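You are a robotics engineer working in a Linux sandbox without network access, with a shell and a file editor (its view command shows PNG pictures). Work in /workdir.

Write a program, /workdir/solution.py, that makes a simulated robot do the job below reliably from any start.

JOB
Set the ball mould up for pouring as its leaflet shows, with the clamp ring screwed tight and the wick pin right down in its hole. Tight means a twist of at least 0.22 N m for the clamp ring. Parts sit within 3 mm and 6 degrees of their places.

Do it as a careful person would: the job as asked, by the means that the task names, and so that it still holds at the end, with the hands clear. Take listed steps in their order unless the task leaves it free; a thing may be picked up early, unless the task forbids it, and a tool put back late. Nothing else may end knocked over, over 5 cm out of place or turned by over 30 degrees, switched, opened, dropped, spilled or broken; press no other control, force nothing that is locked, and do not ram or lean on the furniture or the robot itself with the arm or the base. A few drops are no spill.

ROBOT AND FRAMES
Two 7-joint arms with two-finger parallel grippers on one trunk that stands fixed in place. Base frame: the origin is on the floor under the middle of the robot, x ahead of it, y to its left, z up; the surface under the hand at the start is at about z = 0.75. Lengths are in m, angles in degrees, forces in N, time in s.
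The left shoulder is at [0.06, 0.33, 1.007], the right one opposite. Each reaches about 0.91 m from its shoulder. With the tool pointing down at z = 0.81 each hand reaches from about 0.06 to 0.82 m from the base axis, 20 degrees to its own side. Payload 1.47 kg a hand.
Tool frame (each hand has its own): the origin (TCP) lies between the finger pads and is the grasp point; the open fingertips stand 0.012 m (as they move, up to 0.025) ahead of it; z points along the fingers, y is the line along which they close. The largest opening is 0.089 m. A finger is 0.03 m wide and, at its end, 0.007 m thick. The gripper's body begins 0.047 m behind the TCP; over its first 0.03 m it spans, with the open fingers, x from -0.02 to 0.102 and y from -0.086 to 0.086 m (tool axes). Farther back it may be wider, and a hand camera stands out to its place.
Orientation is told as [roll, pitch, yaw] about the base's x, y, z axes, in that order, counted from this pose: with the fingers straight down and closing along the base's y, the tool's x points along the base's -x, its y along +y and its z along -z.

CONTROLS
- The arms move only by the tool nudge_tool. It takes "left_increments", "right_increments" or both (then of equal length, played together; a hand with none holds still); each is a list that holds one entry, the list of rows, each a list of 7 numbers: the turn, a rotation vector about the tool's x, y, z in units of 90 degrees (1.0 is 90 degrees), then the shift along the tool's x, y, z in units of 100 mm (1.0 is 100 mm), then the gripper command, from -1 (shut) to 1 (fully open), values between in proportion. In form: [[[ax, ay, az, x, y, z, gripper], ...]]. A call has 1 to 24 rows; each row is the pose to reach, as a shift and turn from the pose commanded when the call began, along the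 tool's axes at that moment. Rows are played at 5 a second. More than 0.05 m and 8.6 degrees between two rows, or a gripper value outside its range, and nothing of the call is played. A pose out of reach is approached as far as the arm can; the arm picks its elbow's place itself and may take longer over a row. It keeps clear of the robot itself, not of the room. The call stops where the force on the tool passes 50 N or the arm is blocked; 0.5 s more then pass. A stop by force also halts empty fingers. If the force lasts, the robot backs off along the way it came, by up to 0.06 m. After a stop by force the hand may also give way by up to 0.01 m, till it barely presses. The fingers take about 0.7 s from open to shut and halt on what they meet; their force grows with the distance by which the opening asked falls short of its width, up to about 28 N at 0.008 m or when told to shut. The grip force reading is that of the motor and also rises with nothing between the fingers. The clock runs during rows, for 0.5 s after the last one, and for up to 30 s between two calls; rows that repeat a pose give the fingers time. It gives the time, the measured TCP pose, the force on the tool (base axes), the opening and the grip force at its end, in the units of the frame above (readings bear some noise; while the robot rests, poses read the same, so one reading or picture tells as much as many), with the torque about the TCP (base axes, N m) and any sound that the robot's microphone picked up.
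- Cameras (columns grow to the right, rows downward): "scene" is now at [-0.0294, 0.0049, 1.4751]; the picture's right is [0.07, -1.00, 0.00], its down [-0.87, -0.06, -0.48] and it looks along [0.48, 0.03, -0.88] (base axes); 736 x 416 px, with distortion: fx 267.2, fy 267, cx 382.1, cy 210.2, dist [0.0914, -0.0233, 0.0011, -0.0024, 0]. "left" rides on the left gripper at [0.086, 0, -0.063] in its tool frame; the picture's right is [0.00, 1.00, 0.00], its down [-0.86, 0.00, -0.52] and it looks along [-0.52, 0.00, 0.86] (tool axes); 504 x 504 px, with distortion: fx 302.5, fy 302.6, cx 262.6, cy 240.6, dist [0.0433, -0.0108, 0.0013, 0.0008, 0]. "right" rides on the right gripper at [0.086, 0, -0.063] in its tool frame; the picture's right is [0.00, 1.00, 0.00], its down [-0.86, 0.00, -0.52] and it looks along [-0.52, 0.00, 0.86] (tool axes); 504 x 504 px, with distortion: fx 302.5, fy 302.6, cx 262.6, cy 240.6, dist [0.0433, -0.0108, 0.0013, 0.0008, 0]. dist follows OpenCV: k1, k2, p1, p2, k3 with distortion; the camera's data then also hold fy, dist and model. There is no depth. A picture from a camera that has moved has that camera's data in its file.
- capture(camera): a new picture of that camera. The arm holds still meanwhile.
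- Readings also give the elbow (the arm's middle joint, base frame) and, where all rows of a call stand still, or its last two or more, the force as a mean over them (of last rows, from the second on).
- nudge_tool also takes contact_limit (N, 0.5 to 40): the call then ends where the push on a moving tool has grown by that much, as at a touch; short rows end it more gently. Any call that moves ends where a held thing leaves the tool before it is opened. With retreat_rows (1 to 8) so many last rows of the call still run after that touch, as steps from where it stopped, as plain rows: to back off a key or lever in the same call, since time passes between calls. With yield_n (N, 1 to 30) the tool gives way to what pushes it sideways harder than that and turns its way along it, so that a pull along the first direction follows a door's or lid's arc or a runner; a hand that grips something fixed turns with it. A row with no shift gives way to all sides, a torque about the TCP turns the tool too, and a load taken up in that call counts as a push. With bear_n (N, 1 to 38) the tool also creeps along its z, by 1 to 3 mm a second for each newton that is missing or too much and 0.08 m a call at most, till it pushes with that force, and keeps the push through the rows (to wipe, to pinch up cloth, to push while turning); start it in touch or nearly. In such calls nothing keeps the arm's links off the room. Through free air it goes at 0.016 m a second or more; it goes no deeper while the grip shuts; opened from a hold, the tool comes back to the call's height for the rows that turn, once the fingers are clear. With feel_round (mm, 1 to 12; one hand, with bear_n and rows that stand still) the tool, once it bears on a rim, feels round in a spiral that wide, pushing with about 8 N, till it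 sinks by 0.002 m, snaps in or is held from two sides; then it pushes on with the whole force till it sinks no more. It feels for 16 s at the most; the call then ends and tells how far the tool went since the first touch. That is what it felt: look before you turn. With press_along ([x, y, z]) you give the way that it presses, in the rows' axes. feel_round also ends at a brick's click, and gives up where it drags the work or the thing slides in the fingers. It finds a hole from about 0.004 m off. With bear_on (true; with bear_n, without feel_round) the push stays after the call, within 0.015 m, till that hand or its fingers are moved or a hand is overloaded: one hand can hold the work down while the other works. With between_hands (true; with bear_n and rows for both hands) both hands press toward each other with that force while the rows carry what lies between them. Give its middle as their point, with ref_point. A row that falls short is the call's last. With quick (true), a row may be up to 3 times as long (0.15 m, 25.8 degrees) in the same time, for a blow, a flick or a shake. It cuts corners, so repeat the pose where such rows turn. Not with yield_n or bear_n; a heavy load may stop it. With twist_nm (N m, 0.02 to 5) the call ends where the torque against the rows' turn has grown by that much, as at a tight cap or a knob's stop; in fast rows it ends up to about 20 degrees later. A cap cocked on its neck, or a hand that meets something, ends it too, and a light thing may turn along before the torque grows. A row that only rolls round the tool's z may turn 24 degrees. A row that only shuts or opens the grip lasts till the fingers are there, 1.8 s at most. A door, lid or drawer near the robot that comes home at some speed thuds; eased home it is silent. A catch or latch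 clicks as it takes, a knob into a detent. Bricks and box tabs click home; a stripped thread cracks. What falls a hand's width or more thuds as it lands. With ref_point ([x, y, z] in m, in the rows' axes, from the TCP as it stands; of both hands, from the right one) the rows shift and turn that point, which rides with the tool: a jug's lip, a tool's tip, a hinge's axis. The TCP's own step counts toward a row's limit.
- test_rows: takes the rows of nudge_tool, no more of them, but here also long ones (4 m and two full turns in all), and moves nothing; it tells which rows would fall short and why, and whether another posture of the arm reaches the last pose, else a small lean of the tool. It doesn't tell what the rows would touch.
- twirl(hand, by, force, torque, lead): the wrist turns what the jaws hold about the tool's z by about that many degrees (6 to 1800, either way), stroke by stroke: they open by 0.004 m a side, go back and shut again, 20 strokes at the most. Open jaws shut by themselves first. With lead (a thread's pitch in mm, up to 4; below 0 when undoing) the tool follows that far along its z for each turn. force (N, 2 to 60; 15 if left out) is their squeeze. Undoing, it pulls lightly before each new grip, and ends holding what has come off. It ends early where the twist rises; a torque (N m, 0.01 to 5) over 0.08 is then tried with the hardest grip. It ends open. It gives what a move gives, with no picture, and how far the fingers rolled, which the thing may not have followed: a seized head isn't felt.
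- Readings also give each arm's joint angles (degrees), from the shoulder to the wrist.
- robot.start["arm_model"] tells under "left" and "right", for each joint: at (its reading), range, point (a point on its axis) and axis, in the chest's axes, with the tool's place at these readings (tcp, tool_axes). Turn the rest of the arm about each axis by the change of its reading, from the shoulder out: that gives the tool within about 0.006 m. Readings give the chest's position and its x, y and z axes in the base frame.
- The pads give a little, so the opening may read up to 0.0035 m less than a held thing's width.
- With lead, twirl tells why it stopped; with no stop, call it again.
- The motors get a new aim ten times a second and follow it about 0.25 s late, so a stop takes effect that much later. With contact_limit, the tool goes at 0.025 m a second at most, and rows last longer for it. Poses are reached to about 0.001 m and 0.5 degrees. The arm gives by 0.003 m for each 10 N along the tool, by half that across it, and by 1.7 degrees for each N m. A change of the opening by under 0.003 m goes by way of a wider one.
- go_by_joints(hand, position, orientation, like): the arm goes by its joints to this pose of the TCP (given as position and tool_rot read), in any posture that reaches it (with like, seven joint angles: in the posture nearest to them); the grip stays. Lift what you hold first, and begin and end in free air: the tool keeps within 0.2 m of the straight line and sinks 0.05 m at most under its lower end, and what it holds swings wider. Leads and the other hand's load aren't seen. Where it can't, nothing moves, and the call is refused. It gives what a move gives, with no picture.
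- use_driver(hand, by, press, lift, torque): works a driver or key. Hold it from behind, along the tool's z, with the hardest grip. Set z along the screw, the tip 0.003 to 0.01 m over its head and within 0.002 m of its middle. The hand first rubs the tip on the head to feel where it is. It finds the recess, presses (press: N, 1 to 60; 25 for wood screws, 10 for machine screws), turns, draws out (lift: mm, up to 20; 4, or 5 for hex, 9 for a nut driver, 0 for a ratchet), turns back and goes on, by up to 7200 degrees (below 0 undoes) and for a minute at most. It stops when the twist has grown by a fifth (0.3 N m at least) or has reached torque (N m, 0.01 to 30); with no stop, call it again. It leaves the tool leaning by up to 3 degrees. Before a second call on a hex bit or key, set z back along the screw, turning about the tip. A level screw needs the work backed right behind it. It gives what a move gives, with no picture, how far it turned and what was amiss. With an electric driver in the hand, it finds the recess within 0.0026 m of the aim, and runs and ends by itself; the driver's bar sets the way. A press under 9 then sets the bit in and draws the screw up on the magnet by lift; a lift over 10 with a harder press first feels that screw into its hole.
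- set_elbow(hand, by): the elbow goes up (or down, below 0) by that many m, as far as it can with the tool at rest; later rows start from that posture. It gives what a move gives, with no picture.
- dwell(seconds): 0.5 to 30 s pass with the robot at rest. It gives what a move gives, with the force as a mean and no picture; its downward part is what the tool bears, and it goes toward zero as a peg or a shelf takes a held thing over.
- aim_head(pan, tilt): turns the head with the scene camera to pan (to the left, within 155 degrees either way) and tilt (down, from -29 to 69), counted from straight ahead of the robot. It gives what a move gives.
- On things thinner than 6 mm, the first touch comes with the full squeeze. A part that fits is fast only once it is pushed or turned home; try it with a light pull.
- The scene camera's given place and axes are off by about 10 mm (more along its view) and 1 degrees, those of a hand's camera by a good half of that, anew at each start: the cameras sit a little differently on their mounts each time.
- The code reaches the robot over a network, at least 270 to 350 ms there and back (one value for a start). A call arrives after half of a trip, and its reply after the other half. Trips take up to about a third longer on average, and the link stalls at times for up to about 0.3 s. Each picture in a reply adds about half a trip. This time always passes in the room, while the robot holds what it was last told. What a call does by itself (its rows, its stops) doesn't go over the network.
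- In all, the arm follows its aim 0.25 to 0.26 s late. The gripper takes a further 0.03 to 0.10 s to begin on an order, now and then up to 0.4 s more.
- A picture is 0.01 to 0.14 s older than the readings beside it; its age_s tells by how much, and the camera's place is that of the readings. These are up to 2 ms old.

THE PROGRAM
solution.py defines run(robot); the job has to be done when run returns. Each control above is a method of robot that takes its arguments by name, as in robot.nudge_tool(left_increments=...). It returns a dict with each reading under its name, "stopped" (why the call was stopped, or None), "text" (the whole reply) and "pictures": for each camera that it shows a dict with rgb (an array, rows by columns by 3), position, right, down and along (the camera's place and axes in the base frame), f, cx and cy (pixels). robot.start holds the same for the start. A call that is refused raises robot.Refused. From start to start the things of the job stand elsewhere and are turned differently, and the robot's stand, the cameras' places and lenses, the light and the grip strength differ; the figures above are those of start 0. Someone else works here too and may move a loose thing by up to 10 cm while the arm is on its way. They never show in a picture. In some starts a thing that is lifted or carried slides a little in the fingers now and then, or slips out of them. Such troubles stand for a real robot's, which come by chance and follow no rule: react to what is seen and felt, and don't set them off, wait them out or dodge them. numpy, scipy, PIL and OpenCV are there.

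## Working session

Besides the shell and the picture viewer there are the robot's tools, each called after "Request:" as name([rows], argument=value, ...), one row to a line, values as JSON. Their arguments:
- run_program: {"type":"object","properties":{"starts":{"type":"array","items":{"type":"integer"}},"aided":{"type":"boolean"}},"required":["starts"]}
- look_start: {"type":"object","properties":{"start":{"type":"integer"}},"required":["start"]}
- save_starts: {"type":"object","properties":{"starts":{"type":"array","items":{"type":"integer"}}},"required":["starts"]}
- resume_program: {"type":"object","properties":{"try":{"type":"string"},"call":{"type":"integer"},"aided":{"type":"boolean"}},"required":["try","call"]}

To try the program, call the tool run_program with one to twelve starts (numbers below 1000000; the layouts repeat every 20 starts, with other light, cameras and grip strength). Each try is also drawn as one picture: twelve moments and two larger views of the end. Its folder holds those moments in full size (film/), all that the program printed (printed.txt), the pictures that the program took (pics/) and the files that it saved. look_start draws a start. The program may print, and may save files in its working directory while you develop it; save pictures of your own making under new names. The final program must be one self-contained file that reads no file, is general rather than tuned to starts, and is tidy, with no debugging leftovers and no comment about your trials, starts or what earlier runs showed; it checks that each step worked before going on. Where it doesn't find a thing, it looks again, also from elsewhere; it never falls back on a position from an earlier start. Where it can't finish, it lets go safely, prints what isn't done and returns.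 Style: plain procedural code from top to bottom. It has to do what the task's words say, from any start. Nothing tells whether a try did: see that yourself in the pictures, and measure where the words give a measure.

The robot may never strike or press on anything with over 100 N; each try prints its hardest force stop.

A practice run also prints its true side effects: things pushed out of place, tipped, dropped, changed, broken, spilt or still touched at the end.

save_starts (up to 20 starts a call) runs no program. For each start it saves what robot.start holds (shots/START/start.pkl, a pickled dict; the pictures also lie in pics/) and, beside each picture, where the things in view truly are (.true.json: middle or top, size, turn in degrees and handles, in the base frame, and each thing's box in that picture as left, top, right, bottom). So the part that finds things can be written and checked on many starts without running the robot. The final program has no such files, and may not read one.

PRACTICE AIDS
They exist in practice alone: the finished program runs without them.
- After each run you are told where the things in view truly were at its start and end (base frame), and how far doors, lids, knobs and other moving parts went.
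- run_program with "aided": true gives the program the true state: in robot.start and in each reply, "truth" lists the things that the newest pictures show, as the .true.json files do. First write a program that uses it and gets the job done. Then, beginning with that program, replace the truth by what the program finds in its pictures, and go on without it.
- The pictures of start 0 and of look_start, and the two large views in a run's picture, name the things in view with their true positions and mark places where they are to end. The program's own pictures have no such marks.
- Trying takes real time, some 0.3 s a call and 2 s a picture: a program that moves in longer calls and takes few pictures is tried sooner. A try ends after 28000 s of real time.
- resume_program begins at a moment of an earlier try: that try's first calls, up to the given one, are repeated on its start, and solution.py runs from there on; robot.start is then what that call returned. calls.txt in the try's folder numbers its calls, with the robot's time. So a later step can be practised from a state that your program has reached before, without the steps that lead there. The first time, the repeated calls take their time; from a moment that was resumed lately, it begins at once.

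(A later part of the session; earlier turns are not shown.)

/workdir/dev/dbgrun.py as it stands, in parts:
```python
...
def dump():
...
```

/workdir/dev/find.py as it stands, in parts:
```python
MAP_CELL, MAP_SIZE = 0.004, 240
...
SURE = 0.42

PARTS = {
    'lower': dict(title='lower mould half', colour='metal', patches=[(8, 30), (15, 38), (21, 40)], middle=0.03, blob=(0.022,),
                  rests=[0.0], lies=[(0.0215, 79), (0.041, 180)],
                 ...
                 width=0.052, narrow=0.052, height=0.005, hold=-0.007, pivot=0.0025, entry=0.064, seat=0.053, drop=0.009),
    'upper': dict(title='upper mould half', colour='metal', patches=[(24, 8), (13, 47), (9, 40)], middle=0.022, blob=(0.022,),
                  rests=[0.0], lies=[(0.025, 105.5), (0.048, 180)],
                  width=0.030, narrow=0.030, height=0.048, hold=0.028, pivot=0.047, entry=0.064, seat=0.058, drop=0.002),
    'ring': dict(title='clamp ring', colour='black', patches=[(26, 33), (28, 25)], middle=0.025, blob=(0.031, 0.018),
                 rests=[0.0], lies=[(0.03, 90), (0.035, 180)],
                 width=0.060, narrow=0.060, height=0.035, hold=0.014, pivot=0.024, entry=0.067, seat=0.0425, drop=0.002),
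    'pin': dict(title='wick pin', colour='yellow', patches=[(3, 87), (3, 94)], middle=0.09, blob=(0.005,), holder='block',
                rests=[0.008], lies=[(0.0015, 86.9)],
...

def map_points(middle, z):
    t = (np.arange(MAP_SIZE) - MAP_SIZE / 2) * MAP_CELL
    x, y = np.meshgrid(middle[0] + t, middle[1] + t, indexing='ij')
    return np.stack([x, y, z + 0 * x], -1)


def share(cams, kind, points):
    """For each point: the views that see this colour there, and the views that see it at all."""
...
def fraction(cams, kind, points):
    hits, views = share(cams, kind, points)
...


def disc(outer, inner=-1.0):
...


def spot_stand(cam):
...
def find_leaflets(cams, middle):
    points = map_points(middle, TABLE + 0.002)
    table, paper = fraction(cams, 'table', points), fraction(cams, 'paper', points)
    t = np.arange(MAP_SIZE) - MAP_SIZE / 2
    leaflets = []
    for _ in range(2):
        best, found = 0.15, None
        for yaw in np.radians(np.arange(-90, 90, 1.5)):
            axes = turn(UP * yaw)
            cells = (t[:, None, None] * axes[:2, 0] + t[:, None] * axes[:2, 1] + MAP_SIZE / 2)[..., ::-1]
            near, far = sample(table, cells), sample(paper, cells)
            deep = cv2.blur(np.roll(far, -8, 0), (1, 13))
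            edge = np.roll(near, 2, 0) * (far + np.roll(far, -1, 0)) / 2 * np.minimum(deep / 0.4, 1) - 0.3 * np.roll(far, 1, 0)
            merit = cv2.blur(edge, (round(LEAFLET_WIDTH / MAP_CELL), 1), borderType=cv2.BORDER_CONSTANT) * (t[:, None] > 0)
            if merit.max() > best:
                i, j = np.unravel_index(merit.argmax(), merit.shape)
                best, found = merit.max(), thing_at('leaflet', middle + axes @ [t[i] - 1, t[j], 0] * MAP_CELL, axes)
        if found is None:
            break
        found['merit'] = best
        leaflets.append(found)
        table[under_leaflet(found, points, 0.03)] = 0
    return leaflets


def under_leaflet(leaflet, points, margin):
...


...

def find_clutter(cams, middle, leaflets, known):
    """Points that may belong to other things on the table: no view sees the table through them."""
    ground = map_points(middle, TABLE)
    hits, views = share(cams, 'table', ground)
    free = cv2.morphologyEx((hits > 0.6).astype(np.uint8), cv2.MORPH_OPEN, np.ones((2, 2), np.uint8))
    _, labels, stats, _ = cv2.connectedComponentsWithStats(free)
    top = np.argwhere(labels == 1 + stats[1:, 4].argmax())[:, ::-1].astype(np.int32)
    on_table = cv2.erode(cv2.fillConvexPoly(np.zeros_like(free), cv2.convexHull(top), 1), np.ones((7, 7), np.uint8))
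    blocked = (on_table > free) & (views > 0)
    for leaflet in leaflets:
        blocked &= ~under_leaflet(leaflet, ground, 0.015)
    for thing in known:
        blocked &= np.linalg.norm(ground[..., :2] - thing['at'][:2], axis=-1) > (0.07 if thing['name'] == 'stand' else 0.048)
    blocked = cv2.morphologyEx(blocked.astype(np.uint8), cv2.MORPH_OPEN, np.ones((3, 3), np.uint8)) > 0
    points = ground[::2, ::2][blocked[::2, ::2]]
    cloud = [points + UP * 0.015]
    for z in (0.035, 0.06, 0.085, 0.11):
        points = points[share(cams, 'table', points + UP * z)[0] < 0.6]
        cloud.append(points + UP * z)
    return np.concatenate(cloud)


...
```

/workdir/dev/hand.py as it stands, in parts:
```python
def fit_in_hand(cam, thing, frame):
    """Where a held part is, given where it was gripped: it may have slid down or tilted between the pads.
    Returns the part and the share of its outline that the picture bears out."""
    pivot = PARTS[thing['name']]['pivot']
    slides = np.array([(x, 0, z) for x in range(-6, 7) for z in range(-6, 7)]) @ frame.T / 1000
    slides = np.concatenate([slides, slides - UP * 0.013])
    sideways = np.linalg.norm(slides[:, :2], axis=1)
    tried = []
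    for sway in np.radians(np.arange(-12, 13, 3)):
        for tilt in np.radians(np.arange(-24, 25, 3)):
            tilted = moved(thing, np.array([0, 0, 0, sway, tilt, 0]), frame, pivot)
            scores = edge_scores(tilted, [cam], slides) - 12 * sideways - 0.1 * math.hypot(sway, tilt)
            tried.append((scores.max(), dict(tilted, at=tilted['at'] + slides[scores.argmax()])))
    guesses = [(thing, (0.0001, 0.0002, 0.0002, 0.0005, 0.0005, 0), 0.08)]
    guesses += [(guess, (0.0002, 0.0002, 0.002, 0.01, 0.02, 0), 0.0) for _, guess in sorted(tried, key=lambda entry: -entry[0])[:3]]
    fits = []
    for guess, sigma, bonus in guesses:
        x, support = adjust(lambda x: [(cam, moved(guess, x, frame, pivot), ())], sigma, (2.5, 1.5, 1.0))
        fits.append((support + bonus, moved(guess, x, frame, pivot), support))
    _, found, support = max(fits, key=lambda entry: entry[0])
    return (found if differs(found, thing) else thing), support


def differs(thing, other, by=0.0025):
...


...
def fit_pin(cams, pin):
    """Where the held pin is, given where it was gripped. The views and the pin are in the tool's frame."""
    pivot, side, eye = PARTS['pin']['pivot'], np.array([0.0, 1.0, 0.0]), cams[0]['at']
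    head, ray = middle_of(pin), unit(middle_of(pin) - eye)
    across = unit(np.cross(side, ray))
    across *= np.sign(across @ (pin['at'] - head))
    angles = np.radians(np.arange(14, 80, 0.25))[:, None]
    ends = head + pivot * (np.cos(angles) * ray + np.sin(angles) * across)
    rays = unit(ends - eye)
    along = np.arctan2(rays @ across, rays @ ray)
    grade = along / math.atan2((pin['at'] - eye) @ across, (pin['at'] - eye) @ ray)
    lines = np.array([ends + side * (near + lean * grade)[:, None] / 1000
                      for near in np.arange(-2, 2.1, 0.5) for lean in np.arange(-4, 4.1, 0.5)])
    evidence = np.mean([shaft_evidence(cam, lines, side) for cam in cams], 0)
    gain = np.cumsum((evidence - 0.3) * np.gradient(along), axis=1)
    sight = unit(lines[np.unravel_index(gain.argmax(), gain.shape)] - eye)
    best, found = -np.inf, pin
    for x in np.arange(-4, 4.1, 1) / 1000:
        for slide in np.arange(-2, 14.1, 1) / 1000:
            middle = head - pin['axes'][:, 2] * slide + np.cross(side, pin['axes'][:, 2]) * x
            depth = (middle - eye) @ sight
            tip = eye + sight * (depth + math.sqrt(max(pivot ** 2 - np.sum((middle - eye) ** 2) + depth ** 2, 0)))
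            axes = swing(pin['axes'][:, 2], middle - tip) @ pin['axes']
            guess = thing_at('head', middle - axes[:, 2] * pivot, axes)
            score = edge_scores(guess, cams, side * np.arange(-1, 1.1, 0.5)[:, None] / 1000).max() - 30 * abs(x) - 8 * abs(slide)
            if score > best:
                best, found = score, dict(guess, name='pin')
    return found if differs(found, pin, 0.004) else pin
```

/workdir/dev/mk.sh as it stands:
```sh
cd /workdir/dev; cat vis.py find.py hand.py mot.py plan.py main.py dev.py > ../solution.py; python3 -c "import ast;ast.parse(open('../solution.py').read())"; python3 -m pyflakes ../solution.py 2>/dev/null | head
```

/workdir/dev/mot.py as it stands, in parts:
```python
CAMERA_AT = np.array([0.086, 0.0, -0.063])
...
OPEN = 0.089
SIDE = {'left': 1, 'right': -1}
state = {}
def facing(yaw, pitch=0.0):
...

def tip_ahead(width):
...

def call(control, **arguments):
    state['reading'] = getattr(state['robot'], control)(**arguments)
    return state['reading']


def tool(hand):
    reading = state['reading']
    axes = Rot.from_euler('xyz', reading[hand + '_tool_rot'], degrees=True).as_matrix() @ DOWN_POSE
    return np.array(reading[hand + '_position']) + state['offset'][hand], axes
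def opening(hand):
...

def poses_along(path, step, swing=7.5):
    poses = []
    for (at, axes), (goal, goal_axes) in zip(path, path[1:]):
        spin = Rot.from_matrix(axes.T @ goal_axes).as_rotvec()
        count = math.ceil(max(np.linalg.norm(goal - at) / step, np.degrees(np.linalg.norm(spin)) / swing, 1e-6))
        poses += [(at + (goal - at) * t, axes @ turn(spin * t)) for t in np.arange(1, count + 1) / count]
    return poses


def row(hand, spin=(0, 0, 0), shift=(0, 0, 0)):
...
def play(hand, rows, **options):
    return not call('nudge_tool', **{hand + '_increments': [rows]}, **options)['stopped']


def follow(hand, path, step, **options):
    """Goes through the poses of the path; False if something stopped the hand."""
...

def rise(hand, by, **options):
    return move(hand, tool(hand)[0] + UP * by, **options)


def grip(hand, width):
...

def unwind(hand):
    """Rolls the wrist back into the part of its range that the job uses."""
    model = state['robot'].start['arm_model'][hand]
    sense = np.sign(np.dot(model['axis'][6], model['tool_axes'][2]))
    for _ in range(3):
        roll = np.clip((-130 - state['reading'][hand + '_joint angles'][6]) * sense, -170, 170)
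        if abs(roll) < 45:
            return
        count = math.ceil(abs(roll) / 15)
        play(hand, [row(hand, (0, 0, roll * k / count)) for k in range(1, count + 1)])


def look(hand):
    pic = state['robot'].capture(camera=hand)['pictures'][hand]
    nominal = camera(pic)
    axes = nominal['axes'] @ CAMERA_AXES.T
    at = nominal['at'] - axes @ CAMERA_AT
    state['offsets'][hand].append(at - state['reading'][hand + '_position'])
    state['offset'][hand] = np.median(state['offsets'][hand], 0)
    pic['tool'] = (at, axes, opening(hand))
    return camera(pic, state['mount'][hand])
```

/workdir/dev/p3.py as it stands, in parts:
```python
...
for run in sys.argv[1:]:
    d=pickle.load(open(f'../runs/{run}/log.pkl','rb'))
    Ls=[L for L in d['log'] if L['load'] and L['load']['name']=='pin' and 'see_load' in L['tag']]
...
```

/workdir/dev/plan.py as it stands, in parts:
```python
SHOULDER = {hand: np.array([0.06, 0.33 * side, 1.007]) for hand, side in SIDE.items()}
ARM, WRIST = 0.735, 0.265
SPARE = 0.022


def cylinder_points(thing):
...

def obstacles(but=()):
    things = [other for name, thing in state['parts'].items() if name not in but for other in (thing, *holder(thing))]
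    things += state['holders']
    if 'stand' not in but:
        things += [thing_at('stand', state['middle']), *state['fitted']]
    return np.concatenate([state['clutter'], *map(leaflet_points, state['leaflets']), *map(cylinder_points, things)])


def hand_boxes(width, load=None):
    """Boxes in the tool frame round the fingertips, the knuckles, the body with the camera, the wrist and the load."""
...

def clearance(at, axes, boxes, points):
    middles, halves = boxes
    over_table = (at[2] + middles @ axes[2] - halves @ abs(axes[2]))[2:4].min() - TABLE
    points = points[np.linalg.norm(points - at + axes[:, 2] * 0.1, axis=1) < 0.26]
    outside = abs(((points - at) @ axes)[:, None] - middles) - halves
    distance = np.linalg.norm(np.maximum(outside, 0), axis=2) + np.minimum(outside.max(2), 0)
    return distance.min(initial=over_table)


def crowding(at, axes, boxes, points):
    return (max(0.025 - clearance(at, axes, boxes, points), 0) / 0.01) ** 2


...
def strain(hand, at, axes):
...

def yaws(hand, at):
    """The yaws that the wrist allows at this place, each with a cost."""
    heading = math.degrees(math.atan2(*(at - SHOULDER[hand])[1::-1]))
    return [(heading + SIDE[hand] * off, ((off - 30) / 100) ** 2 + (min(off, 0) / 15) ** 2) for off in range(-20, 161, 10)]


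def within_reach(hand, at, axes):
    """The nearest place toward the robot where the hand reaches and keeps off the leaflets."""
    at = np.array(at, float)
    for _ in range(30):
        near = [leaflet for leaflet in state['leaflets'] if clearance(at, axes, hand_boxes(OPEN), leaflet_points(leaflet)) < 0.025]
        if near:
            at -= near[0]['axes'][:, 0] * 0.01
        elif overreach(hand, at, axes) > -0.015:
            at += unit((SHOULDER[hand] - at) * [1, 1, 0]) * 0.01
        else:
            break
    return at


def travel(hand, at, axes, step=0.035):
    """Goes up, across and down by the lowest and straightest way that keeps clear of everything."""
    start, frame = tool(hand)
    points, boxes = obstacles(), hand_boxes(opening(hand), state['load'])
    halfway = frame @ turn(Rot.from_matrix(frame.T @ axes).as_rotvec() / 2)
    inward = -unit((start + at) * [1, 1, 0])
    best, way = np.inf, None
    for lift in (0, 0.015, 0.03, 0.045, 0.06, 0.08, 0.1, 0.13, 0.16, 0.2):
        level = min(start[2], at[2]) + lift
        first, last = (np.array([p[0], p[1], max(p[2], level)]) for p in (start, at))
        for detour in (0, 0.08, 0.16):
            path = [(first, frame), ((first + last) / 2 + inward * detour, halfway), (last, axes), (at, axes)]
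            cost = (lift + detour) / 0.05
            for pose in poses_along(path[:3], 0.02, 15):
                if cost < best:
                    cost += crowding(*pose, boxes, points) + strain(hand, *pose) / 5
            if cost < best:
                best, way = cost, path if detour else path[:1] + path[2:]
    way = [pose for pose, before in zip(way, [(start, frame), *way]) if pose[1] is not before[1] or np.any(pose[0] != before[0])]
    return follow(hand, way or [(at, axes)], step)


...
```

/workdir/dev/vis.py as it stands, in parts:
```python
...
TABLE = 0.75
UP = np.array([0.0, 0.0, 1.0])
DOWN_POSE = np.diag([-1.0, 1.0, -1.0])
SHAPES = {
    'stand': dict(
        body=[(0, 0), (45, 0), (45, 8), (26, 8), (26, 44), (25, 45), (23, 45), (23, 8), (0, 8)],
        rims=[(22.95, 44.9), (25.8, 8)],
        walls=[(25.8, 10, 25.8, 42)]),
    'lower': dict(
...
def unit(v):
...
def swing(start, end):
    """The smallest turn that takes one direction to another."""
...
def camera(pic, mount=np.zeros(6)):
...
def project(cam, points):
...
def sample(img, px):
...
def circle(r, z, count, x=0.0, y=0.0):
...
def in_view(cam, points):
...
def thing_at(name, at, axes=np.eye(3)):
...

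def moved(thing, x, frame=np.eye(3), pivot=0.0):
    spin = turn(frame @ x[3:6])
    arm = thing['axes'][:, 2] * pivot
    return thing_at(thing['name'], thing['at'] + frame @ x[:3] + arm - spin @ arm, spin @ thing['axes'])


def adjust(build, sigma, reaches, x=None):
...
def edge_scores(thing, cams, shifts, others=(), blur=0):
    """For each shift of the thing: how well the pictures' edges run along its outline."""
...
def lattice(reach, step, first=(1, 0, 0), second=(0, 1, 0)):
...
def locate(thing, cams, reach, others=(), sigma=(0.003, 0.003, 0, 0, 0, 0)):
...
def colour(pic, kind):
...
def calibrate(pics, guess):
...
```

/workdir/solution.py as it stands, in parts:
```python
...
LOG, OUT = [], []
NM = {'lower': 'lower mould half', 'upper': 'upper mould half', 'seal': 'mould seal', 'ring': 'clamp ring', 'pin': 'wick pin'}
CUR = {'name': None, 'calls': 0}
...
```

```bash
cd /workdir/dev; python3 - <<'E'
s=open('find.py').read()
# ---- parts table
a=s.index("PARTS = {"); b=s.index("def map_points")
s=s[:a]+'''# Looks: colour, patches (radius, height in mm) that show it, middle and blob (radii) of the coloured area, the holder
# and the heights at which the foot rests. Grip: width, narrowest hold, and the heights above the foot of the fingertips
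# (hold) and of the gripped band (pivot). Fit: the foot's height above the table where it meets its guide (entry) and
# where it sits (seat), and how far above the seat the fingers may have to let go (drop).
PARTS = {
    'lower': dict(title='lower mould half', colour='metal', patches=[(8, 30), (15, 38), (21, 40)], middle=0.03,
                  blob=(0.022,), rests=[0.0], width=0.052, narrow=0.044, hold=0.0235, pivot=0.027,
                  height=0.041, entry=0.045, seat=0.023, drop=0.004),
    'seal': dict(title='seal', colour='red', patches=[(24.3, 4)], middle=0.004, holder='rest',
                 blob=(0.028, 0.02), rests=[0.018, 0.0], width=0.052, narrow=0.052, hold=-0.007, pivot=0.0025,
                 height=0.005, entry=0.064, seat=0.053, drop=0.0105),
    'upper': dict(title='upper mould half', colour='metal', patches=[(24, 8), (13, 47), (9, 40)], middle=0.022,
                  blob=(0.022,), rests=[0.0], width=0.030, narrow=0.030, hold=0.029, pivot=0.047,
                  height=0.048, entry=0.064, seat=0.058, drop=0.002),
    'ring': dict(title='clamp ring', colour='black', patches=[(26, 33), (28, 25)], middle=0.025,
                 blob=(0.031, 0.018), rests=[0.0], width=0.060, narrow=0.060, hold=0.014, pivot=0.024,
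                 height=0.035, entry=0.067, seat=0.0425, drop=0.002),
    'pin': dict(title='wick pin', colour='yellow', patches=[(3, 87), (3, 94)], middle=0.09, holder='block',
                blob=(0.005,), rests=[0.008], width=0.012, narrow=0.012, hold=0.081, pivot=0.09,
                height=0.098, entry=0.06, seat=0.027, drop=0.01),
}


'''+s[b:]
s=s.replace("        found['merit'] = best\n","")
a=s.index("def find_clutter"); 
s=s[:a]+'''def map_table(cams, middle, leaflets, known):
    """Returns spots well inside the table's edge, and points that may belong to other things on it."""
    ground = map_points(middle, TABLE)
    hits, views = share(cams, 'table', ground)
    free = cv2.morphologyEx((hits > 0.6).astype(np.uint8), cv2.MORPH_OPEN, np.ones((2, 2), np.uint8))
    _, labels, stats, _ = cv2.connectedComponentsWithStats(free)
    top = np.argwhere(labels == 1 + stats[1:, 4].argmax())[:, ::-1].astype(np.int32)
    inside = cv2.distanceTransform(cv2.fillConvexPoly(np.zeros_like(free), cv2.convexHull(top), 1), cv2.DIST_L2, 3) * MAP_CELL
    for leaflet in leaflets:
        views[under_leaflet(leaflet, ground, 0.015)] = 0
    spots = ground[::5, ::5][((inside > 0.07) & (views > 0))[::5, ::5]]
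    blocked = (inside > 0.014) & (free == 0) & (views > 0)
    for thing in known:
        blocked &= np.linalg.norm(ground[..., :2] - thing['at'][:2], axis=-1) > (0.07 if thing['name'] == 'stand' else 0.048)
    blocked = cv2.morphologyEx(blocked.astype(np.uint8), cv2.MORPH_OPEN, np.ones((3, 3), np.uint8)) > 0
    points = ground[::2, ::2][blocked[::2, ::2]]
    cloud = [points + UP * 0.015]
    for z in (0.035, 0.06, 0.085, 0.11):
        points = points[share(cams, 'table', points + UP * z)[0] < 0.6]
        cloud.append(points + UP * z)
    return spots, np.concatenate(cloud)


def tilt_of(thing):
    return math.degrees(math.acos(np.clip(thing['axes'][2, 2], -1, 1)))


def middle_of(thing):
    return thing['at'] + thing['axes'][:, 2] * PARTS[thing['name']]['middle']


def body_points(thing):
    own = np.concatenate([circle(r, z, 12)[0] for r, z in SHAPES[thing['name']]['body']])
    return thing['at'] + own @ thing['axes'].T / 1000


def holder(thing):
    part = PARTS[thing['name']]
    on_it = 'holder' in part and abs(thing['at'][2] - TABLE - part['rests'][0]) < 0.004 and tilt_of(thing) < 8
    return [thing_at(part['holder'], [*thing['at'][:2], TABLE])] if on_it else []


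def coloured(thing, cams):
    """How well the colours agree with the part being there, from 0 to 1."""
    part = PARTS[thing['name']]
    checks = [(part['colour'], part['patches'])]
    if thing['name'] == 'seal' and holder(thing):
        checks.append(('wood', [(8, 2), (14, 2)]))
    agreement = 1.0
    for kind, patches in checks:
        points = np.concatenate([circle(r, z, 16)[0] for r, z in patches]) / 1000
        hits, views = share(cams, kind, thing['at'] + points @ thing['axes'].T)
        agreement *= min(2 * hits.sum() / max(views.sum(), 8), 1.0)
    return agreement


def best_views(cams, point, count):
    around = point + circle(0.03, 0, 8)[0]
    merit = [in_view(cam, around).mean() * unit(cam['at'] - point)[2] ** 2 / np.linalg.norm(cam['at'] - point) ** 0.5
             * (in_view(cam, around).mean() > 0.6) for cam in cams]
    return [cams[k] for k in np.argsort(merit)[::-1][:count] if merit[k] > 0]


def settle(thing, cams, reach):
    """Finds a part again that may be this far to the side of where it is taken to be."""
    lean = 0.01 * (thing['name'] == 'pin' and bool(holder(thing)))
    return locate(thing, cams, reach, holder(thing), (0.003, 0.003, 0, lean, lean, 0))


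def blobs(name, cams, middle, height, taken, leaflets):
    """Spots at this height that have the part's colour and size, each with its merit."""
    part, points = PARTS[name], map_points(middle, TABLE + height)
    tint = fraction(cams, part['colour'], points)
    beside = cv2.filter2D(fraction(cams, 'table', map_points(middle, TABLE)), -1, disc(0.075, 0.05))
    blob = cv2.filter2D(tint, -1, disc(*part['blob'])) - cv2.filter2D(tint, -1, disc(0.065, 0.045))
    blob *= np.clip(beside / 0.4, 0, 1) ** 2
    for leaflet in leaflets:
        blob[under_leaflet(leaflet, points, 0.0)] *= 0.3
    for spot in taken:
        blob[np.linalg.norm(points[..., :2] - spot[:2], axis=-1) < 0.036] = 0
    found = []
    while blob.max() > 0.08 and len(found) < 6:
        spot = points[np.unravel_index(blob.argmax(), blob.shape)]
        found.append((blob.max(), spot))
        blob[np.linalg.norm(points - spot, axis=-1) < 0.035] = 0
    return found


def find_upright(name, cams, middle, taken, leaflets):
    """The part standing on the table or on its holder, with its merit."""
    part, shifts, tried = PARTS[name], lattice(0.02, 0.002), []
    for rest in part['rests']:
        for _, spot in blobs(name, cams, middle, rest + part['middle'], taken, leaflets):
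            views, thing = best_views(cams, spot, 3), thing_at(name, spot - UP * part['middle'])
            if views:
                scores = edge_scores(thing, views, shifts, holder(thing))
                thing['at'] += shifts[scores.argmax()]
                tried.append((scores.max() * coloured(thing, views), thing, views))
    best, found = 0.0, None
    for _, thing, views in sorted(tried, key=lambda entry: -entry[0])[:3]:
        thing, support = settle(thing, views, 0.002)
        if support * coloured(thing, views) > best:
            best, found = support * coloured(thing, views), thing
    return found, best


def refine(guess, cams, others):
    """Fits a part's place and tilt to the views; returns it with its merit."""
    name = 'pin' if guess['name'] == 'head' else guess['name']
    frame, pivot = guess['axes'], PARTS[name]['middle']
    x, support = adjust(lambda x: [(cam, moved(guess, x, frame, pivot), others) for cam in cams],
                        (0.001, 0.001, 0.002, 0.03, 0.03, 0), (2.5, 1.5, 1.0))
    thing = dict(moved(guess, x, frame, pivot), name=name)
    return thing, support * coloured(thing, cams)


def find_on_stand(name, cams, stack):
    """The part upright on the stand, at its seat or above it, with its merit."""
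    guess = thing_at('head' if name == 'pin' else name, stack[0]['at'] + UP * PARTS[name]['seat'])
    shifts = lattice(0.009 if name == 'pin' else 0.003, 0.001)
    shifts = (shifts + np.arange(-0.008 if name == 'ring' else -0.002, 0.0241, 0.001)[:, None, None] * UP).reshape(-1, 3)
    guess['at'] += shifts[edge_scores(guess, cams, shifts, stack).argmax()]
    return refine(guess, cams, stack)


def cube(reach, step):
    return (lattice(reach, step) + lattice(reach, step, UP, (0, 0, 0))[::round(2 * reach / step) + 1, None]).reshape(-1, 3)


def find_any_way(name, cams, spot, others):
    """The part near this spot, however it lies or leans, with its merit."""
    part, thin = PARTS[name], name == 'pin'
    points = (lattice(0.04, 0.004) + np.arange(0.002, 0.15, 0.004)[:, None, None] * UP).reshape(-1, 3) + [*spot[:2], TABLE]
    tint = np.ones(len(points))
    for cam in cams:
        spread = 0.8 * part['blob'][0] * cam['pic']['f'] / np.linalg.norm(cam['at'] - spot)
        tint *= sample(cv2.GaussianBlur(colour(cam['pic'], part['colour']), (0, 0), spread), project(cam, points)) + 0.02
    points = points[np.argsort(-tint)[:100 if thin else 700]]
    step, tried = math.radians(7 if thin else 14), []
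    for tilt in np.arange(0, math.pi / (1 + (name == 'seal')) + 0.1, step):
        for heading in np.linspace(0, 2 * math.pi, max(round(2 * math.pi * math.sin(tilt) / step), 1), endpoint=False):
            axes = Rot.from_euler('yz', [tilt, heading]).as_matrix()
            thing = thing_at(name, points[0] - axes[:, 2] * part['middle'], axes)
            shifts = points - points[0]
            shifts = shifts[body_points(thing)[:, 2].min() + shifts[:, 2] > TABLE - (0.009 if thin else 0.005)]
            if len(shifts):
                scores = edge_scores(thing, cams, shifts, blur=2.5)
                tried.append((scores.max(), dict(thing, at=thing['at'] + shifts[scores.argmax()])))
    for keep, angle, shifts, blur in ((16, step / 2, cube(0.004, 0.002), 1.2), (8, step / 4, cube(0.002, 0.001), 0.6),
                                      (5, step / 8, cube(0.001, 0.001), 0)):
        guesses, tried = sorted(tried, key=lambda entry: -entry[0])[:keep], []
        for _, guess in guesses:
            turned = [moved(guess, np.r_[0, 0, 0, spin], guess['axes'], part['middle']) for spin in lattice(angle, angle)]
            scores = np.array([edge_scores(thing, cams, shifts, others, blur) for thing in turned])
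            i, k = np.unravel_index(scores.argmax(), scores.shape)
            tried.append((scores.max(), dict(turned[i], at=turned[i]['at'] + shifts[k])))
    return max([refine(guess, cams, others) for _, guess in tried], key=lambda entry: entry[1], default=(None, 0.0))
'''
open('find.py','w').write(s)

s=open('hand.py').read()
s=s.replace("""    pivot = PARTS[thing['name']]['pivot']
    slides""","""    pivot = PARTS['pin' if thing['name'] == 'head' else thing['name']]['pivot']
    slides""")
s=s.replace("(evidence - 0.3)","(evidence - 0.27)")
open('hand.py','w').write(s)

s=open('mot.py').read()
a=s.index("def unwind"); b=s.index("def look")
s=s[:a]+s[b:]
s=s.replace('''def call(control, **arguments):
    state['reading'] = getattr(state['robot'], control)(**arguments)
    return state['reading']
''','''def call(control, **arguments):
    """Works a control and keeps its reading; returns why it stopped, or None."""
    try:
        state['reading'] = getattr(state['robot'], control)(**arguments)
    except state['robot'].Refused as refusal:
        return f'refused: {refusal}'
    return state['reading']['stopped']
''')
s=s.replace("return not call('nudge_tool', **{hand + '_increments': [rows]}, **options)['stopped']","return not call('nudge_tool', **{hand + '_increments': [rows]}, **options)")
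a=s.index("def move"); b=s.index("def rise")
s=s[:a]+'''def arrived(hand, at, axes, within=0.004, degrees=3.0):
    now, frame = tool(hand)
    return np.linalg.norm(now - at) < within and Rot.from_matrix(frame.T @ axes).magnitude() < math.radians(degrees)


def move(hand, at, axes=None, step=0.03, within=None, **options):
    """Goes straight to a pose, and with `within` corrects until it is that near; False if it did not get there."""
    axes = tool(hand)[1] if axes is None else axes
    for _ in range(4 if within else 1):
        if not follow(hand, [(np.array(at, float), axes)], step, **options):
            return False
        if within and arrived(hand, at, axes, within, 0.3):
            break
    return arrived(hand, at, axes)


'''+s[b:]
s+='''

def in_tool_frame(cam):
    at, axes, width = cam['pic']['tool']
    return dict(pic=dict(cam['pic'], tool=(np.zeros(3), np.eye(3), width)), at=(cam['at'] - at) @ axes, axes=axes.T @ cam['axes'])
'''
open('mot.py','w').write(s)

s=open('plan.py').read()
a=s.index("def clearance"); b=s.index("def crowding")
s=s[:a]+'''def over_table(at, axes, boxes):
    return at[2] + boxes[0] @ axes[2] - boxes[1] @ abs(axes[2]) - TABLE


def clearance(at, axes, boxes, points):
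    middles, halves = boxes
    points = points[np.linalg.norm(points - at + axes[:, 2] * 0.1, axis=1) < 0.26]
    outside = abs(((points - at) @ axes)[:, None] - middles) - halves
    distance = np.linalg.norm(np.maximum(outside, 0), axis=2) + np.minimum(outside.max(2), 0)
    return distance.min(initial=over_table(at, axes, boxes)[2:4].min())


'''+s[b:]
a=s.index("def yaws"); b=s.index("def within_reach")
s=s[:a]+'''def heading(hand, at):
    return math.degrees(math.atan2(*(at - SHOULDER[hand])[1::-1]))


def yaw_of(axes):
    back = swing(axes[:, 2], -UP) @ axes[:, 0]
    return math.degrees(math.atan2(-back[1], -back[0]))


def roll_of(hand, at, axes):
    """How far the wrist is rolled from the end of its range, where the camera is toward the shoulder."""
    return (SIDE[hand] * (yaw_of(axes) - heading(hand, at)) + 30) % 360 - 30


def rolled(hand, at, roll, pitch=0.0):
    return facing(heading(hand, at) + SIDE[hand] * roll, pitch)


def roll_cost(roll):
    return min(((roll - 30) / 100) ** 2, 2) + (min(roll, 0) / 15) ** 2 + (max(roll - 300, 0) / 10) ** 2


def pose_cost(hand, at, axes, boxes, points, headroom):
    return roll_cost(roll_of(hand, at, axes)) + crowding(at, axes, boxes, points) + strain(hand, at + UP * headroom, axes)


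def best_roll(hand, place, pose_of, boxes, points, headroom):
    """Of the poses that differ by a turn about the vertical, the one with the most room and reach: (cost, at, axes)."""
    poses = [pose_of(rolled(hand, place, roll)) for roll in range(-20, 311, 10)]
    return min([(pose_cost(hand, *pose, boxes, points, headroom), *pose) for pose in poses], key=lambda option: option[0])


'''+s[b:]
a=s.index("def travel")
s=s[:a]+'''def cross(hand, at, axes, step):
    """Goes up, across and down by the lowest and straightest way that keeps clear of everything."""
    start, frame = tool(hand)
    points, boxes = obstacles(), hand_boxes(opening(hand), state['load'])
    roll = roll_of(hand, start, frame)
    roll += 360 * round((joints(hand)[6] + 175 - roll) / 360)
    yaw_by = SIDE[hand] * (roll_of(hand, at, axes) - roll) + heading(hand, at) - heading(hand, start)
    halfway = swing(-UP, frame[:, 2] + axes[:, 2]) @ facing(yaw_of(frame) + yaw_by / 2)
    inward = -unit((start + at) * [1, 1, 0])
    best, way = np.inf, None
    for lift in (0, 0.015, 0.03, 0.045, 0.06, 0.08, 0.1, 0.13, 0.16, 0.2):
        level = min(start[2], at[2]) + lift
        first, last = (np.array([p[0], p[1], max(p[2], level)]) for p in (start, at))
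        for detour in (0, 0.08, 0.16):
            path = [(first, frame), ((first + last) / 2 + inward * detour, halfway), (last, axes), (at, axes)]
            cost = (lift + detour) / 0.05
            for pose in poses_along(path[:3], 0.02, 15):
                if cost < best:
                    cost += crowding(*pose, boxes, points) + strain(hand, *pose) / 5 + 5 * (over_table(*pose, boxes).min() < 0.008)
            if cost < best:
                best, way = cost, path if detour or abs(yaw_by) > 120 else path[:1] + path[2:]
    way = [pose for pose, before in zip(way, [(start, frame), *way]) if pose[1] is not before[1] or np.any(pose[0] != before[0])]
    return follow(hand, way or [(at, axes)], step) and arrived(hand, at, axes)


def make_ready(hand):
    """Takes the arm, high over the table, into the posture that has all joints far from their limits."""
    at = np.array([0.39, 0.16 * SIDE[hand], 1.06])
    if hand not in state['parked']:
        cross(hand, at, facing(0), 0.035)
    if tool(hand)[0][2] > 1.04:
        call('go_by_joints', hand=hand, position=at.tolist(), orientation=[0.0, 0.0, 0.0], like=list(READY_JOINTS))
    state['parked'].discard(hand)


def travel(hand, at, axes, step=0.035):
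    """Crosses to a pose, and sorts the arm's posture out where it has wound itself up; True if it got there."""
    there = cross(hand, at, axes, step)
    if abs(joints(hand)[0]) > (150 if state['load'] else 110) or abs(joints(hand)[4]) > 160:
        make_ready(hand)
        there = cross(hand, at, axes, step)
    return there


def park(hand):
    if hand not in state['parked']:
        if tool(hand)[0][2] < 0.92:
            rise(hand, 0.92 - tool(hand)[0][2])
        cross(hand, np.array([0.28, 0.40 * SIDE[hand], 1.08]), facing(25 * SIDE[hand]), 0.045)
        state['parked'].add(hand)


def take_turn(hand):
    park('left' if hand == 'right' else 'right')
    if hand in state['parked']:
        make_ready(hand)
'''
s=s.replace("SPARE = 0.022\n","SPARE = 0.022\nREADY_JOINTS = (28, 5, 0, 100, 0, 85, -150)\n")
s=s.replace('''        things += [thing_at('stand', state['middle']), *state['fitted']]''','''        things += stack_at(thing_at('stand', state['middle']))''')
s=s.replace('''def obstacles(''','''def stack_at(stand):
    """The stand and the parts fitted so far."""
    return [stand] + [thing_at(name, stand['at'] + UP * PARTS[name]['seat']) for name in state['fitted']]


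def stack_top():
    return max([0.045] + [PARTS[name]['seat'] + PARTS[name]['height'] for name in state['fitted']])


def obstacles(''')
open('plan.py','w').write(s)
s=open('mot.py').read()
s=s.replace('''def poses_along(path, step, swing=7.5):''','''def joints(hand):
    return state['reading'][hand + '_joint angles']


def poses_along(path, step, degrees=7.5):''').replace("np.degrees(np.linalg.norm(spin)) / swing","np.degrees(np.linalg.norm(spin)) / degrees")
open('mot.py','w').write(s)
E
cat > main.py <<'E'


ORDER = ('lower', 'seal', 'upper', 'ring', 'pin')
SURVEY_VIEWS = ((-0.17, 0.13, 17), (-0.03, 0.13, 5))
CALIBRATION_VIEWS = ((20, -20, -0.08, 0.0, 0.91), (-40, 10, -0.02, -0.04, 0.90), (-40, -15, 0.0, 0.08, 0.90),
                     (95, 0, -0.07, 0.03, 0.90), (95, -20, 0.01, -0.05, 0.91))
TORQUE, RING_DOWN = 0.3, 0.036


def view_from(hand, at, axes):
    travel(hand, within_reach(hand, at, axes), axes)
    return look(hand)


def view_down(hand, x, y, z, pitch):
    axes = facing(0, pitch)
    return view_from(hand, np.array([x, y, z]) - axes @ CAMERA_AT, axes)


def find_stand():
    for pan, tilt in ((0, 56), (25, 50), (-25, 50), (0, 68), (0, 40)):
        call('aim_head', pan=pan, tilt=tilt)
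        cam = camera(state['robot'].capture(camera='scene')['pictures']['scene'])
        middle = spot_stand(cam)
        if middle is not None:
            state.update(middle=middle, leaflets=find_leaflets([cam], middle))
            return
    raise RuntimeError('the blue stand was not found')


def calibrate_hand(hand):
    """Finds how the hand's camera sits, and where this arm sees the stand. Returns the pictures taken."""
    take_turn(hand)
    side, (x, y, _) = SIDE[hand], state['middle']
    pics = [view_down(hand, x + dx, y + dy * side, 1.10, pitch)['pic'] for dx, dy, pitch in SURVEY_VIEWS]
    for shift in (0.0, 0.02):
        close = [view_from(hand, [x + dx - shift, y + dy * side, z + shift], facing(yaw * side, pitch))['pic']
                 for yaw, pitch, dx, dy, z in CALIBRATION_VIEWS]
        pics += close
        found = calibrate(close, state['middle'])
        if found and found[2] > 0.5:
            state['mount'][hand], state['stand'][hand], _ = found
            state['middle'] = np.array([*found[1]['at'][:2], TABLE])
            return pics
    return []


def survey():
    """Finds the stand, the leaflets, the parts and whatever else is on the table."""
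    for hand in SIDE:
        park(hand)
    find_stand()
    cams = [camera(pic, state['mount'][hand]) for hand in SIDE for pic in calibrate_hand(hand)]
    if not cams:
        raise RuntimeError('the stand could not be measured')
    middle = state['middle']
    near = find_leaflets(cams, middle)
    state['leaflets'] = near + [leaflet for leaflet in state['leaflets']
                                if all(np.linalg.norm(leaflet['at'] - other['at']) > 0.3 for other in near)]
    for name in ORDER:
        thing, merit = find_upright(name, cams, middle, [middle], state['leaflets'])
        if merit > SURE:
            state['parts'][name] = thing
    known = [thing_at('stand', middle), *state['parts'].values()]
    state['spots'], state['clutter'] = map_table(cams, middle, state['leaflets'], known)


def off_stand(point):
    return np.linalg.norm(point[:2] - state['middle'][:2])


def seated(thing):
    name, height = thing['name'], thing['at'][2] - TABLE
    lowest = RING_DOWN if name == 'ring' else PARTS[name]['seat']
    return (lowest - 0.002 < height < PARTS[name]['seat'] + 0.0025 and tilt_of(thing) < 6
            and off_stand(middle_of(thing)) < (0.008 if name == 'pin' else 0.004))


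def nearer_hands(at):
    return sorted(state['stand'], key=lambda hand: max(np.linalg.norm(at - SHOULDER[hand]), 0.66) + 0.02 * (hand in state['parked']))


def examine(name, spot):
    """Looks closely at a spot from three sides; returns the part if it is there."""
    hand = nearer_hands(spot)[0]
    take_turn(hand)
    above = np.array([*spot[:2], TABLE + 0.175])
    cams = [view_from(hand, above + rolled(hand, spot, roll)[:, 0] * 0.02, rolled(hand, spot, roll)) for roll in (10, 70, 130)]
    stack = stack_at(state['stand'][hand])
    if off_stand(spot) < 0.01:
        thing, merit = find_on_stand(name, cams, stack)
        if merit > 0.55 and seated(thing):
            return thing
    else:
        thing, merit = find_upright(name, cams, spot, taken_places(name), state['leaflets'])
    other, other_merit = find_any_way(name, cams, spot, stack)
    if other_merit > merit + 0.08:
        thing, merit = other, other_merit
    return thing if merit > SURE else None


def taken_places(name):
    return [state['middle']] + [middle_of(thing) for other, thing in state['parts'].items() if other != name]


def likely_spots(name):
    """Yields spots where a part may be: first round its last place, then all over the working area."""
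    part, middle = PARTS[name], state['middle']
    last = state['last'].get(name, middle)
    if name in state['last'] and off_stand(last) < 0.06:
        yield middle
    rounds = [(nearer_hands(last)[0], last, 1.03, ((-0.08, 0.06), (-0.08, -0.06), (0.0, 0.0)))]
    rounds += [(hand, middle + [0, 0.16 * SIDE[hand], 0], 1.08, ((-0.27, -0.1), (-0.27, 0.12), (-0.05, 0.12), (-0.05, -0.1)))
               for hand in nearer_hands(last)]
    for hand, around, z, offsets in rounds:
        take_turn(hand)
        cams = [view_down(hand, around[0] + dx, around[1] + dy, z, 12) for dx, dy in offsets]
        taken = taken_places(name)
        thing, merit = find_upright(name, cams, around, taken, state['leaflets'])
        if merit > SURE:
            yield middle_of(thing)
        spots = blobs(name, cams, around, part['blob'][0] if name != 'seal' else 0.008, taken, state['leaflets'])
        for _, spot in sorted(spots, key=lambda entry: np.linalg.norm(entry[1][:2] - last[:2]) - entry[0])[:3]:
            yield spot
        yield middle


def search(name):
    for _ in range(2):
        examined = []
        for spot in likely_spots(name):
            if all(np.linalg.norm(spot[:2] - other[:2]) > 0.025 for other in examined):
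                examined.append(spot)
                thing = examine(name, spot)
                if thing:
                    state['parts'][name] = thing
                    return
    raise RuntimeError(f"the {PARTS[name]['title']} was not found")


def grasp_point(thing, axes):
    """Where the TCP goes to grip a part with these tool axes, and how much of the grip's depth the table takes away."""
    part, axis = PARTS[thing['name']], thing['axes'][:, 2]
    depth = part['pivot'] - part['hold'] if axes[:, 2] @ axis < -0.85 else 0.01
    tips = thing['at'] + axis * part['pivot'] + axes[:, 2] * depth
    corner = tips[2] - 0.015 * abs(axes[2, 0]) - (part['width'] + SPARE) / 2 * abs(axes[2, 1])
    lost = max(TABLE + 0.001 - corner, 0) / -axes[2, 2]
    return tips - axes[:, 2] * (lost + tip_ahead(part['width'])), lost


def choose_grasp(thing):
    """The hand, its axes, and whether the part can go from that grip straight into the stand."""
    name, axis = thing['name'], thing['axes'][:, 2]
    part, lean = PARTS[name], Rot.from_euler('yz', [math.radians(tilt_of(thing)), math.atan2(axis[1], axis[0])]).as_matrix()
    standing = tilt_of(thing) < 8 and off_stand(middle_of(thing)) > 0.04
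    boxes, points = hand_boxes(part['width'] + SPARE), obstacles([name, 'stand'] if off_stand(middle_of(thing)) < 0.03 else [name])
    band = state['middle'] + UP * (part['seat'] + part['pivot'])
    options = []
    for hand in state['stand']:
        for pitch in range(-36, 181, 12):
            grips = [lean @ facing(yaw, pitch) for yaw in range(0, 360, 10)]
            grips = [axes for axes in grips if axes[2, 2] < -0.79]
            if not grips:
                continue
            onward = 15 + (max(pitch - 55, 0) / 15) ** 2 + 30 * (name == 'pin')
            straight_in = np.inf
            if -12 <= pitch <= 96 if name == 'pin' else -12 <= pitch <= 0 and standing:
                tipped = facing(0).T @ facing(0, pitch)
                straight_in = best_roll(hand, band, lambda axes: (band - axes @ tipped[:, 2] * 0.015, axes @ tipped), boxes,
                                        obstacles([name, 'stand']), stack_top() + 0.015 - part['seat'])[0] - min(pitch, 0) / 4
            for axes in grips:
                at, lost = grasp_point(thing, axes)
                cost = pose_cost(hand, at, axes, boxes, points, 0.07) + min(onward, straight_in) + 0.3 * (hand in state['parked'])
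                cost += 10 * (1 + axes[2, 2]) + abs(pitch) / 100 + lost / 0.002
                cost += sum(4 for failed in state['failed'] if failed[:2] == (name, hand) and np.trace(failed[2].T @ axes) > 2.6)
                options.append((cost, hand, axes, straight_in < onward))
    return min(options, key=lambda option: option[0])[1:]


def held(hand, load=None):
    at, axes = tool(hand)
    load = load or state['load']
    return thing_at(load['name'], at + axes @ load['at'], axes @ load['axes'])


def in_hand(hand, thing):
    at, axes = tool(hand)
    return thing_at(thing['name'], (thing['at'] - at) @ axes, axes.T @ thing['axes'])


def holding(hand):
    return opening(hand) > state['grip'][hand] + 0.004


def upright_pose(foot, axes):
    """The tool pose near these axes that stands the load upright with its foot at this place."""
    load = state['load']
    axes = swing(axes @ load['axes'][:, 2], UP) @ axes
    return foot - axes @ load['at'], axes


def way_out(thing, at, axes):
    """How far the hand has to go back for its fingertips to be clear of a part."""
    return max(((at - body_points(thing)) @ axes[:, 2]).max() + 0.035, 0.01)


def pick(hand, thing, axes):
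    """Comes up to the part, looking at each stage whether it is still there, and grips it."""
    part, back = PARTS[thing['name']], -axes[:, 2]
    at = grasp_point(thing, axes)[0]
    out = way_out(thing, at, axes)
    travel(hand, within_reach(hand, at + back * (out + 0.05), axes), axes)
    grip(hand, part['width'] + SPARE)
    there = True
    for short, within in ((out, 0.002), (0.0, 0.002), (0.0, 0.0006)):
        if there:
            thing, support = settle(thing, [look(hand)], 0.009)
            there = support > 0.22 and move(hand, grasp_point(thing, axes)[0] + back * short, axes, 0.02, within, contact_limit=5)
    if there and abs(grip(hand, part['narrow'] - 0.012) - part['width'] + 0.001) < 0.004:
        load = in_hand(hand, thing)
        band = (load['at'] + load['axes'][:, 2] * part['pivot']) * [1, 0, 1]
        load['axes'] = swing(load['axes'][:, 2], load['axes'][:, 2] * [1, 0, 1]) @ load['axes']
        load['at'] = band - load['axes'][:, 2] * part['pivot']
        state.update(load=load, gripped=load)
        return True
    grip(hand, part['width'] + SPARE)
    move(hand, tool(hand)[0] + back * (way_out(thing, *tool(hand)) + 0.02))
    grip(hand, OPEN)
    return False


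def lift(hand):
    """Draws the load straight up until it is clear of the stand, its holder or the table."""
    thing = held(hand)
    below = stack_top() if off_stand(middle_of(thing)) < 0.05 else 0.034 * (thing['name'] == 'pin')
    rise(hand, max(TABLE + below - body_points(thing)[:, 2].min(), 0.005) + 0.012, step=0.01)


def plain_spots(hand, hover, axes):
    """Three places beside the stand where the camera sees the pin's tip against the bare table."""
    at, axes = upright_pose(hover, axes)
    sight, points = unit(hover - at - axes @ CAMERA_AT), obstacles()

    def merit(spot):
        behind = points - spot
        behind = behind[behind @ sight > 0]
        room = (np.linalg.norm(np.cross(behind, sight), axis=1) / (1 + 6 * behind @ sight)).min(initial=1.0)
        pose = at + spot - hover, axes
        return 100 * min(room, 0.02) - 10 * np.linalg.norm(spot - hover) - strain(hand, *pose) - crowding(*pose, hand_boxes(0.012), points)

    spots = sorted(hover + lattice(0.1, 0.02), key=merit)
    chosen = [spots.pop()]
    while len(chosen) < 3:
        spot = spots.pop()
        if all(np.linalg.norm(spot - other) > 0.025 for other in chosen):
            chosen.append(spot)
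    return chosen


def see_load(hand, hover, axes):
    """Brings the load near the stand and finds how it sits in the fingers; None if that is not clear."""
    if state['load']['name'] == 'pin':
        cams = []
        for spot in plain_spots(hand, hover, axes):
            if not travel(hand, *upright_pose(spot, axes), 0.025) or not holding(hand):
                return None
            cams.append(in_tool_frame(look(hand)))
        return fit_pin(cams, state['gripped'])
    if not travel(hand, *upright_pose(hover, axes), 0.025) or not holding(hand):
        return None
    thing, support = fit_in_hand(look(hand), held(hand, state['gripped']), tool(hand)[1])
    return in_hand(hand, thing) if support > 0.33 else None


def hover_over(hand):
    """Brings the load upright over the stand. Returns the tool's axes, or None if that failed."""
    name, stand = state['load']['name'], state['stand'][hand]['at']
    seat, hover = stand + UP * PARTS[name]['seat'], stand + UP * (stack_top() + 0.014)
    axes = best_roll(hand, stand, lambda axes: upright_pose(seat, axes), hand_boxes(opening(hand) + SPARE),
                     obstacles(['stand']), hover[2] - seat[2])[2]
    for _ in range(4):
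        load, expected = see_load(hand, hover, axes), state['load']
        if not load:
            return None
        state['load'] = load
        if not differs(load, expected, 0.004):
            return axes if move(hand, *upright_pose(hover, axes), 0.02, 0.001) and holding(hand) else None
    return None


def lower_in(hand):
    """Lowers the load into its seat; True if it got down to it."""
    name, stand = state['load']['name'], state['stand'][hand]['at']
    part = PARTS[name]

    def down():
        return held(hand)['at'][2] - stand[2] < part['seat'] + part['drop']

    for attempt in range(4 if name == 'pin' else 2):
        axes = hover_over(hand)
        if axes is not None and move(hand, *upright_pose(stand + UP * (part['entry'] + 0.003), axes), 0.005, 0.0005, contact_limit=5):
            move(hand, *upright_pose(stand + UP * (part['seat'] - 0.006), axes), 0.004, contact_limit=5)
            if holding(hand) and attempt and not down():
                play(hand, [row(hand)] * 4, bear_n=8, feel_round=3, press_along=(-tool(hand)[1][2]).tolist())
            if holding(hand) and down() and (name != 'pin' or head_upright(hand)):
                return True
        if not holding(hand):
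            break
        lift(hand)
    return False


def head_upright(hand):
    """A pin that has missed the funnel is pushed aslant in the fingers."""
    return tilt_of(fit_in_hand(look(hand), dict(held(hand), name='head'), tool(hand)[1])[0]) < 12


def set_down(hand):
    """Puts the load on a free spot of the table, as near upright as the hand can bring it."""
    load, points = state['load'], obstacles()
    pitch = math.degrees(math.atan2(load['axes'][0, 2], -load['axes'][2, 2]))
    pitch = 0 if load['name'] == 'pin' and pitch > 45 else min(pitch + 360 * (pitch < -90), 55)
    tipped, own = facing(0).T @ facing(0, pitch), body_points(load)

    def spot_cost(spot):
        room = np.linalg.norm(points[:, :2] - spot[:2], axis=1).min()
        return (max(0.08 - room, 0) / 0.012) ** 2 + off_stand(spot) / 0.1 + strain(hand, spot + UP * 0.1, facing(0))

    def pose_of(spot, axes):
        points = own @ (axes @ tipped).T
        return spot - [*points.mean(0)[:2], points[:, 2].min()], axes @ tipped

    _, at, axes = min([best_roll(hand, spot, lambda axes: pose_of(spot, axes), hand_boxes(opening(hand) + SPARE), points, 0.03)
                       for spot in sorted(state['spots'], key=spot_cost)[:3]], key=lambda option: option[0])
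    travel(hand, at + UP * 0.03, axes, 0.025)
    if holding(hand):
        move(hand, tool(hand)[0] - UP * (body_points(held(hand))[:, 2].min() - TABLE + 0.015), step=0.004, contact_limit=4)


def let_go(hand):
    """Opens the fingers where they are and draws the hand back."""
    thing, (at, axes) = held(hand), tool(hand)
    grip(hand, PARTS[thing['name']]['width'] + 0.016)
    state['load'], state['last'][thing['name']] = None, middle_of(thing)
    clear = at - axes[:, 2] * (way_out(thing, at, axes) + 0.01) + UP * 0.004
    higher = np.array([*clear[:2], max(clear[2], TABLE + stack_top() + 0.04)])
    follow(hand, [(at + UP * 0.003, axes), (clear, axes), (higher, axes)], 0.015)
    grip(hand, OPEN)


def transfer(thing):
    """Takes a part to its seat or, if it lies badly or will not go in, to a better place on the table."""
    name = thing['name']
    hand, axes, straight_in = choose_grasp(thing)
    take_turn(hand)
    picked = pick(hand, thing, axes)
    del state['parts'][name]
    state['last'][name] = middle_of(thing)
    state['holders'] += holder(thing)
    if not picked:
        state['failed'].append((name, hand, axes))
        return
    state['unchecked'] = True
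    lift(hand)
    if holding(hand) and not (straight_in and lower_in(hand)) and holding(hand):
        set_down(hand)
    let_go(hand)


def turn_ring(ring, by):
    """Turns the ring on its thread; True if the twist rose to the torque."""
    hand = nearer_hands(state['middle'])[0]
    take_turn(hand)
    stand, gap = state['stand'][hand]['at'], PARTS['ring']['width'] + 0.016
    axes = rolled(hand, stand, 30)
    at = grasp_point(thing_at('ring', [*stand[:2], ring['at'][2] + 0.002]), axes)[0]
    travel(hand, at + UP * 0.06, axes)
    grip(hand, gap)
    stopped = None
    if move(hand, at, axes, 0.02, 0.0005, contact_limit=5):
        for _ in range(3 if by > 0 else 1):
            stopped = stopped or call('twirl', hand=hand, by=by, force=20, torque=TORQUE, lead=math.copysign(2, by))
    grip(hand, gap)
    rise(hand, 0.92 - tool(hand)[0][2], step=0.015)
    grip(hand, OPEN)
    return 'torque' in (stopped or '')


def assemble():
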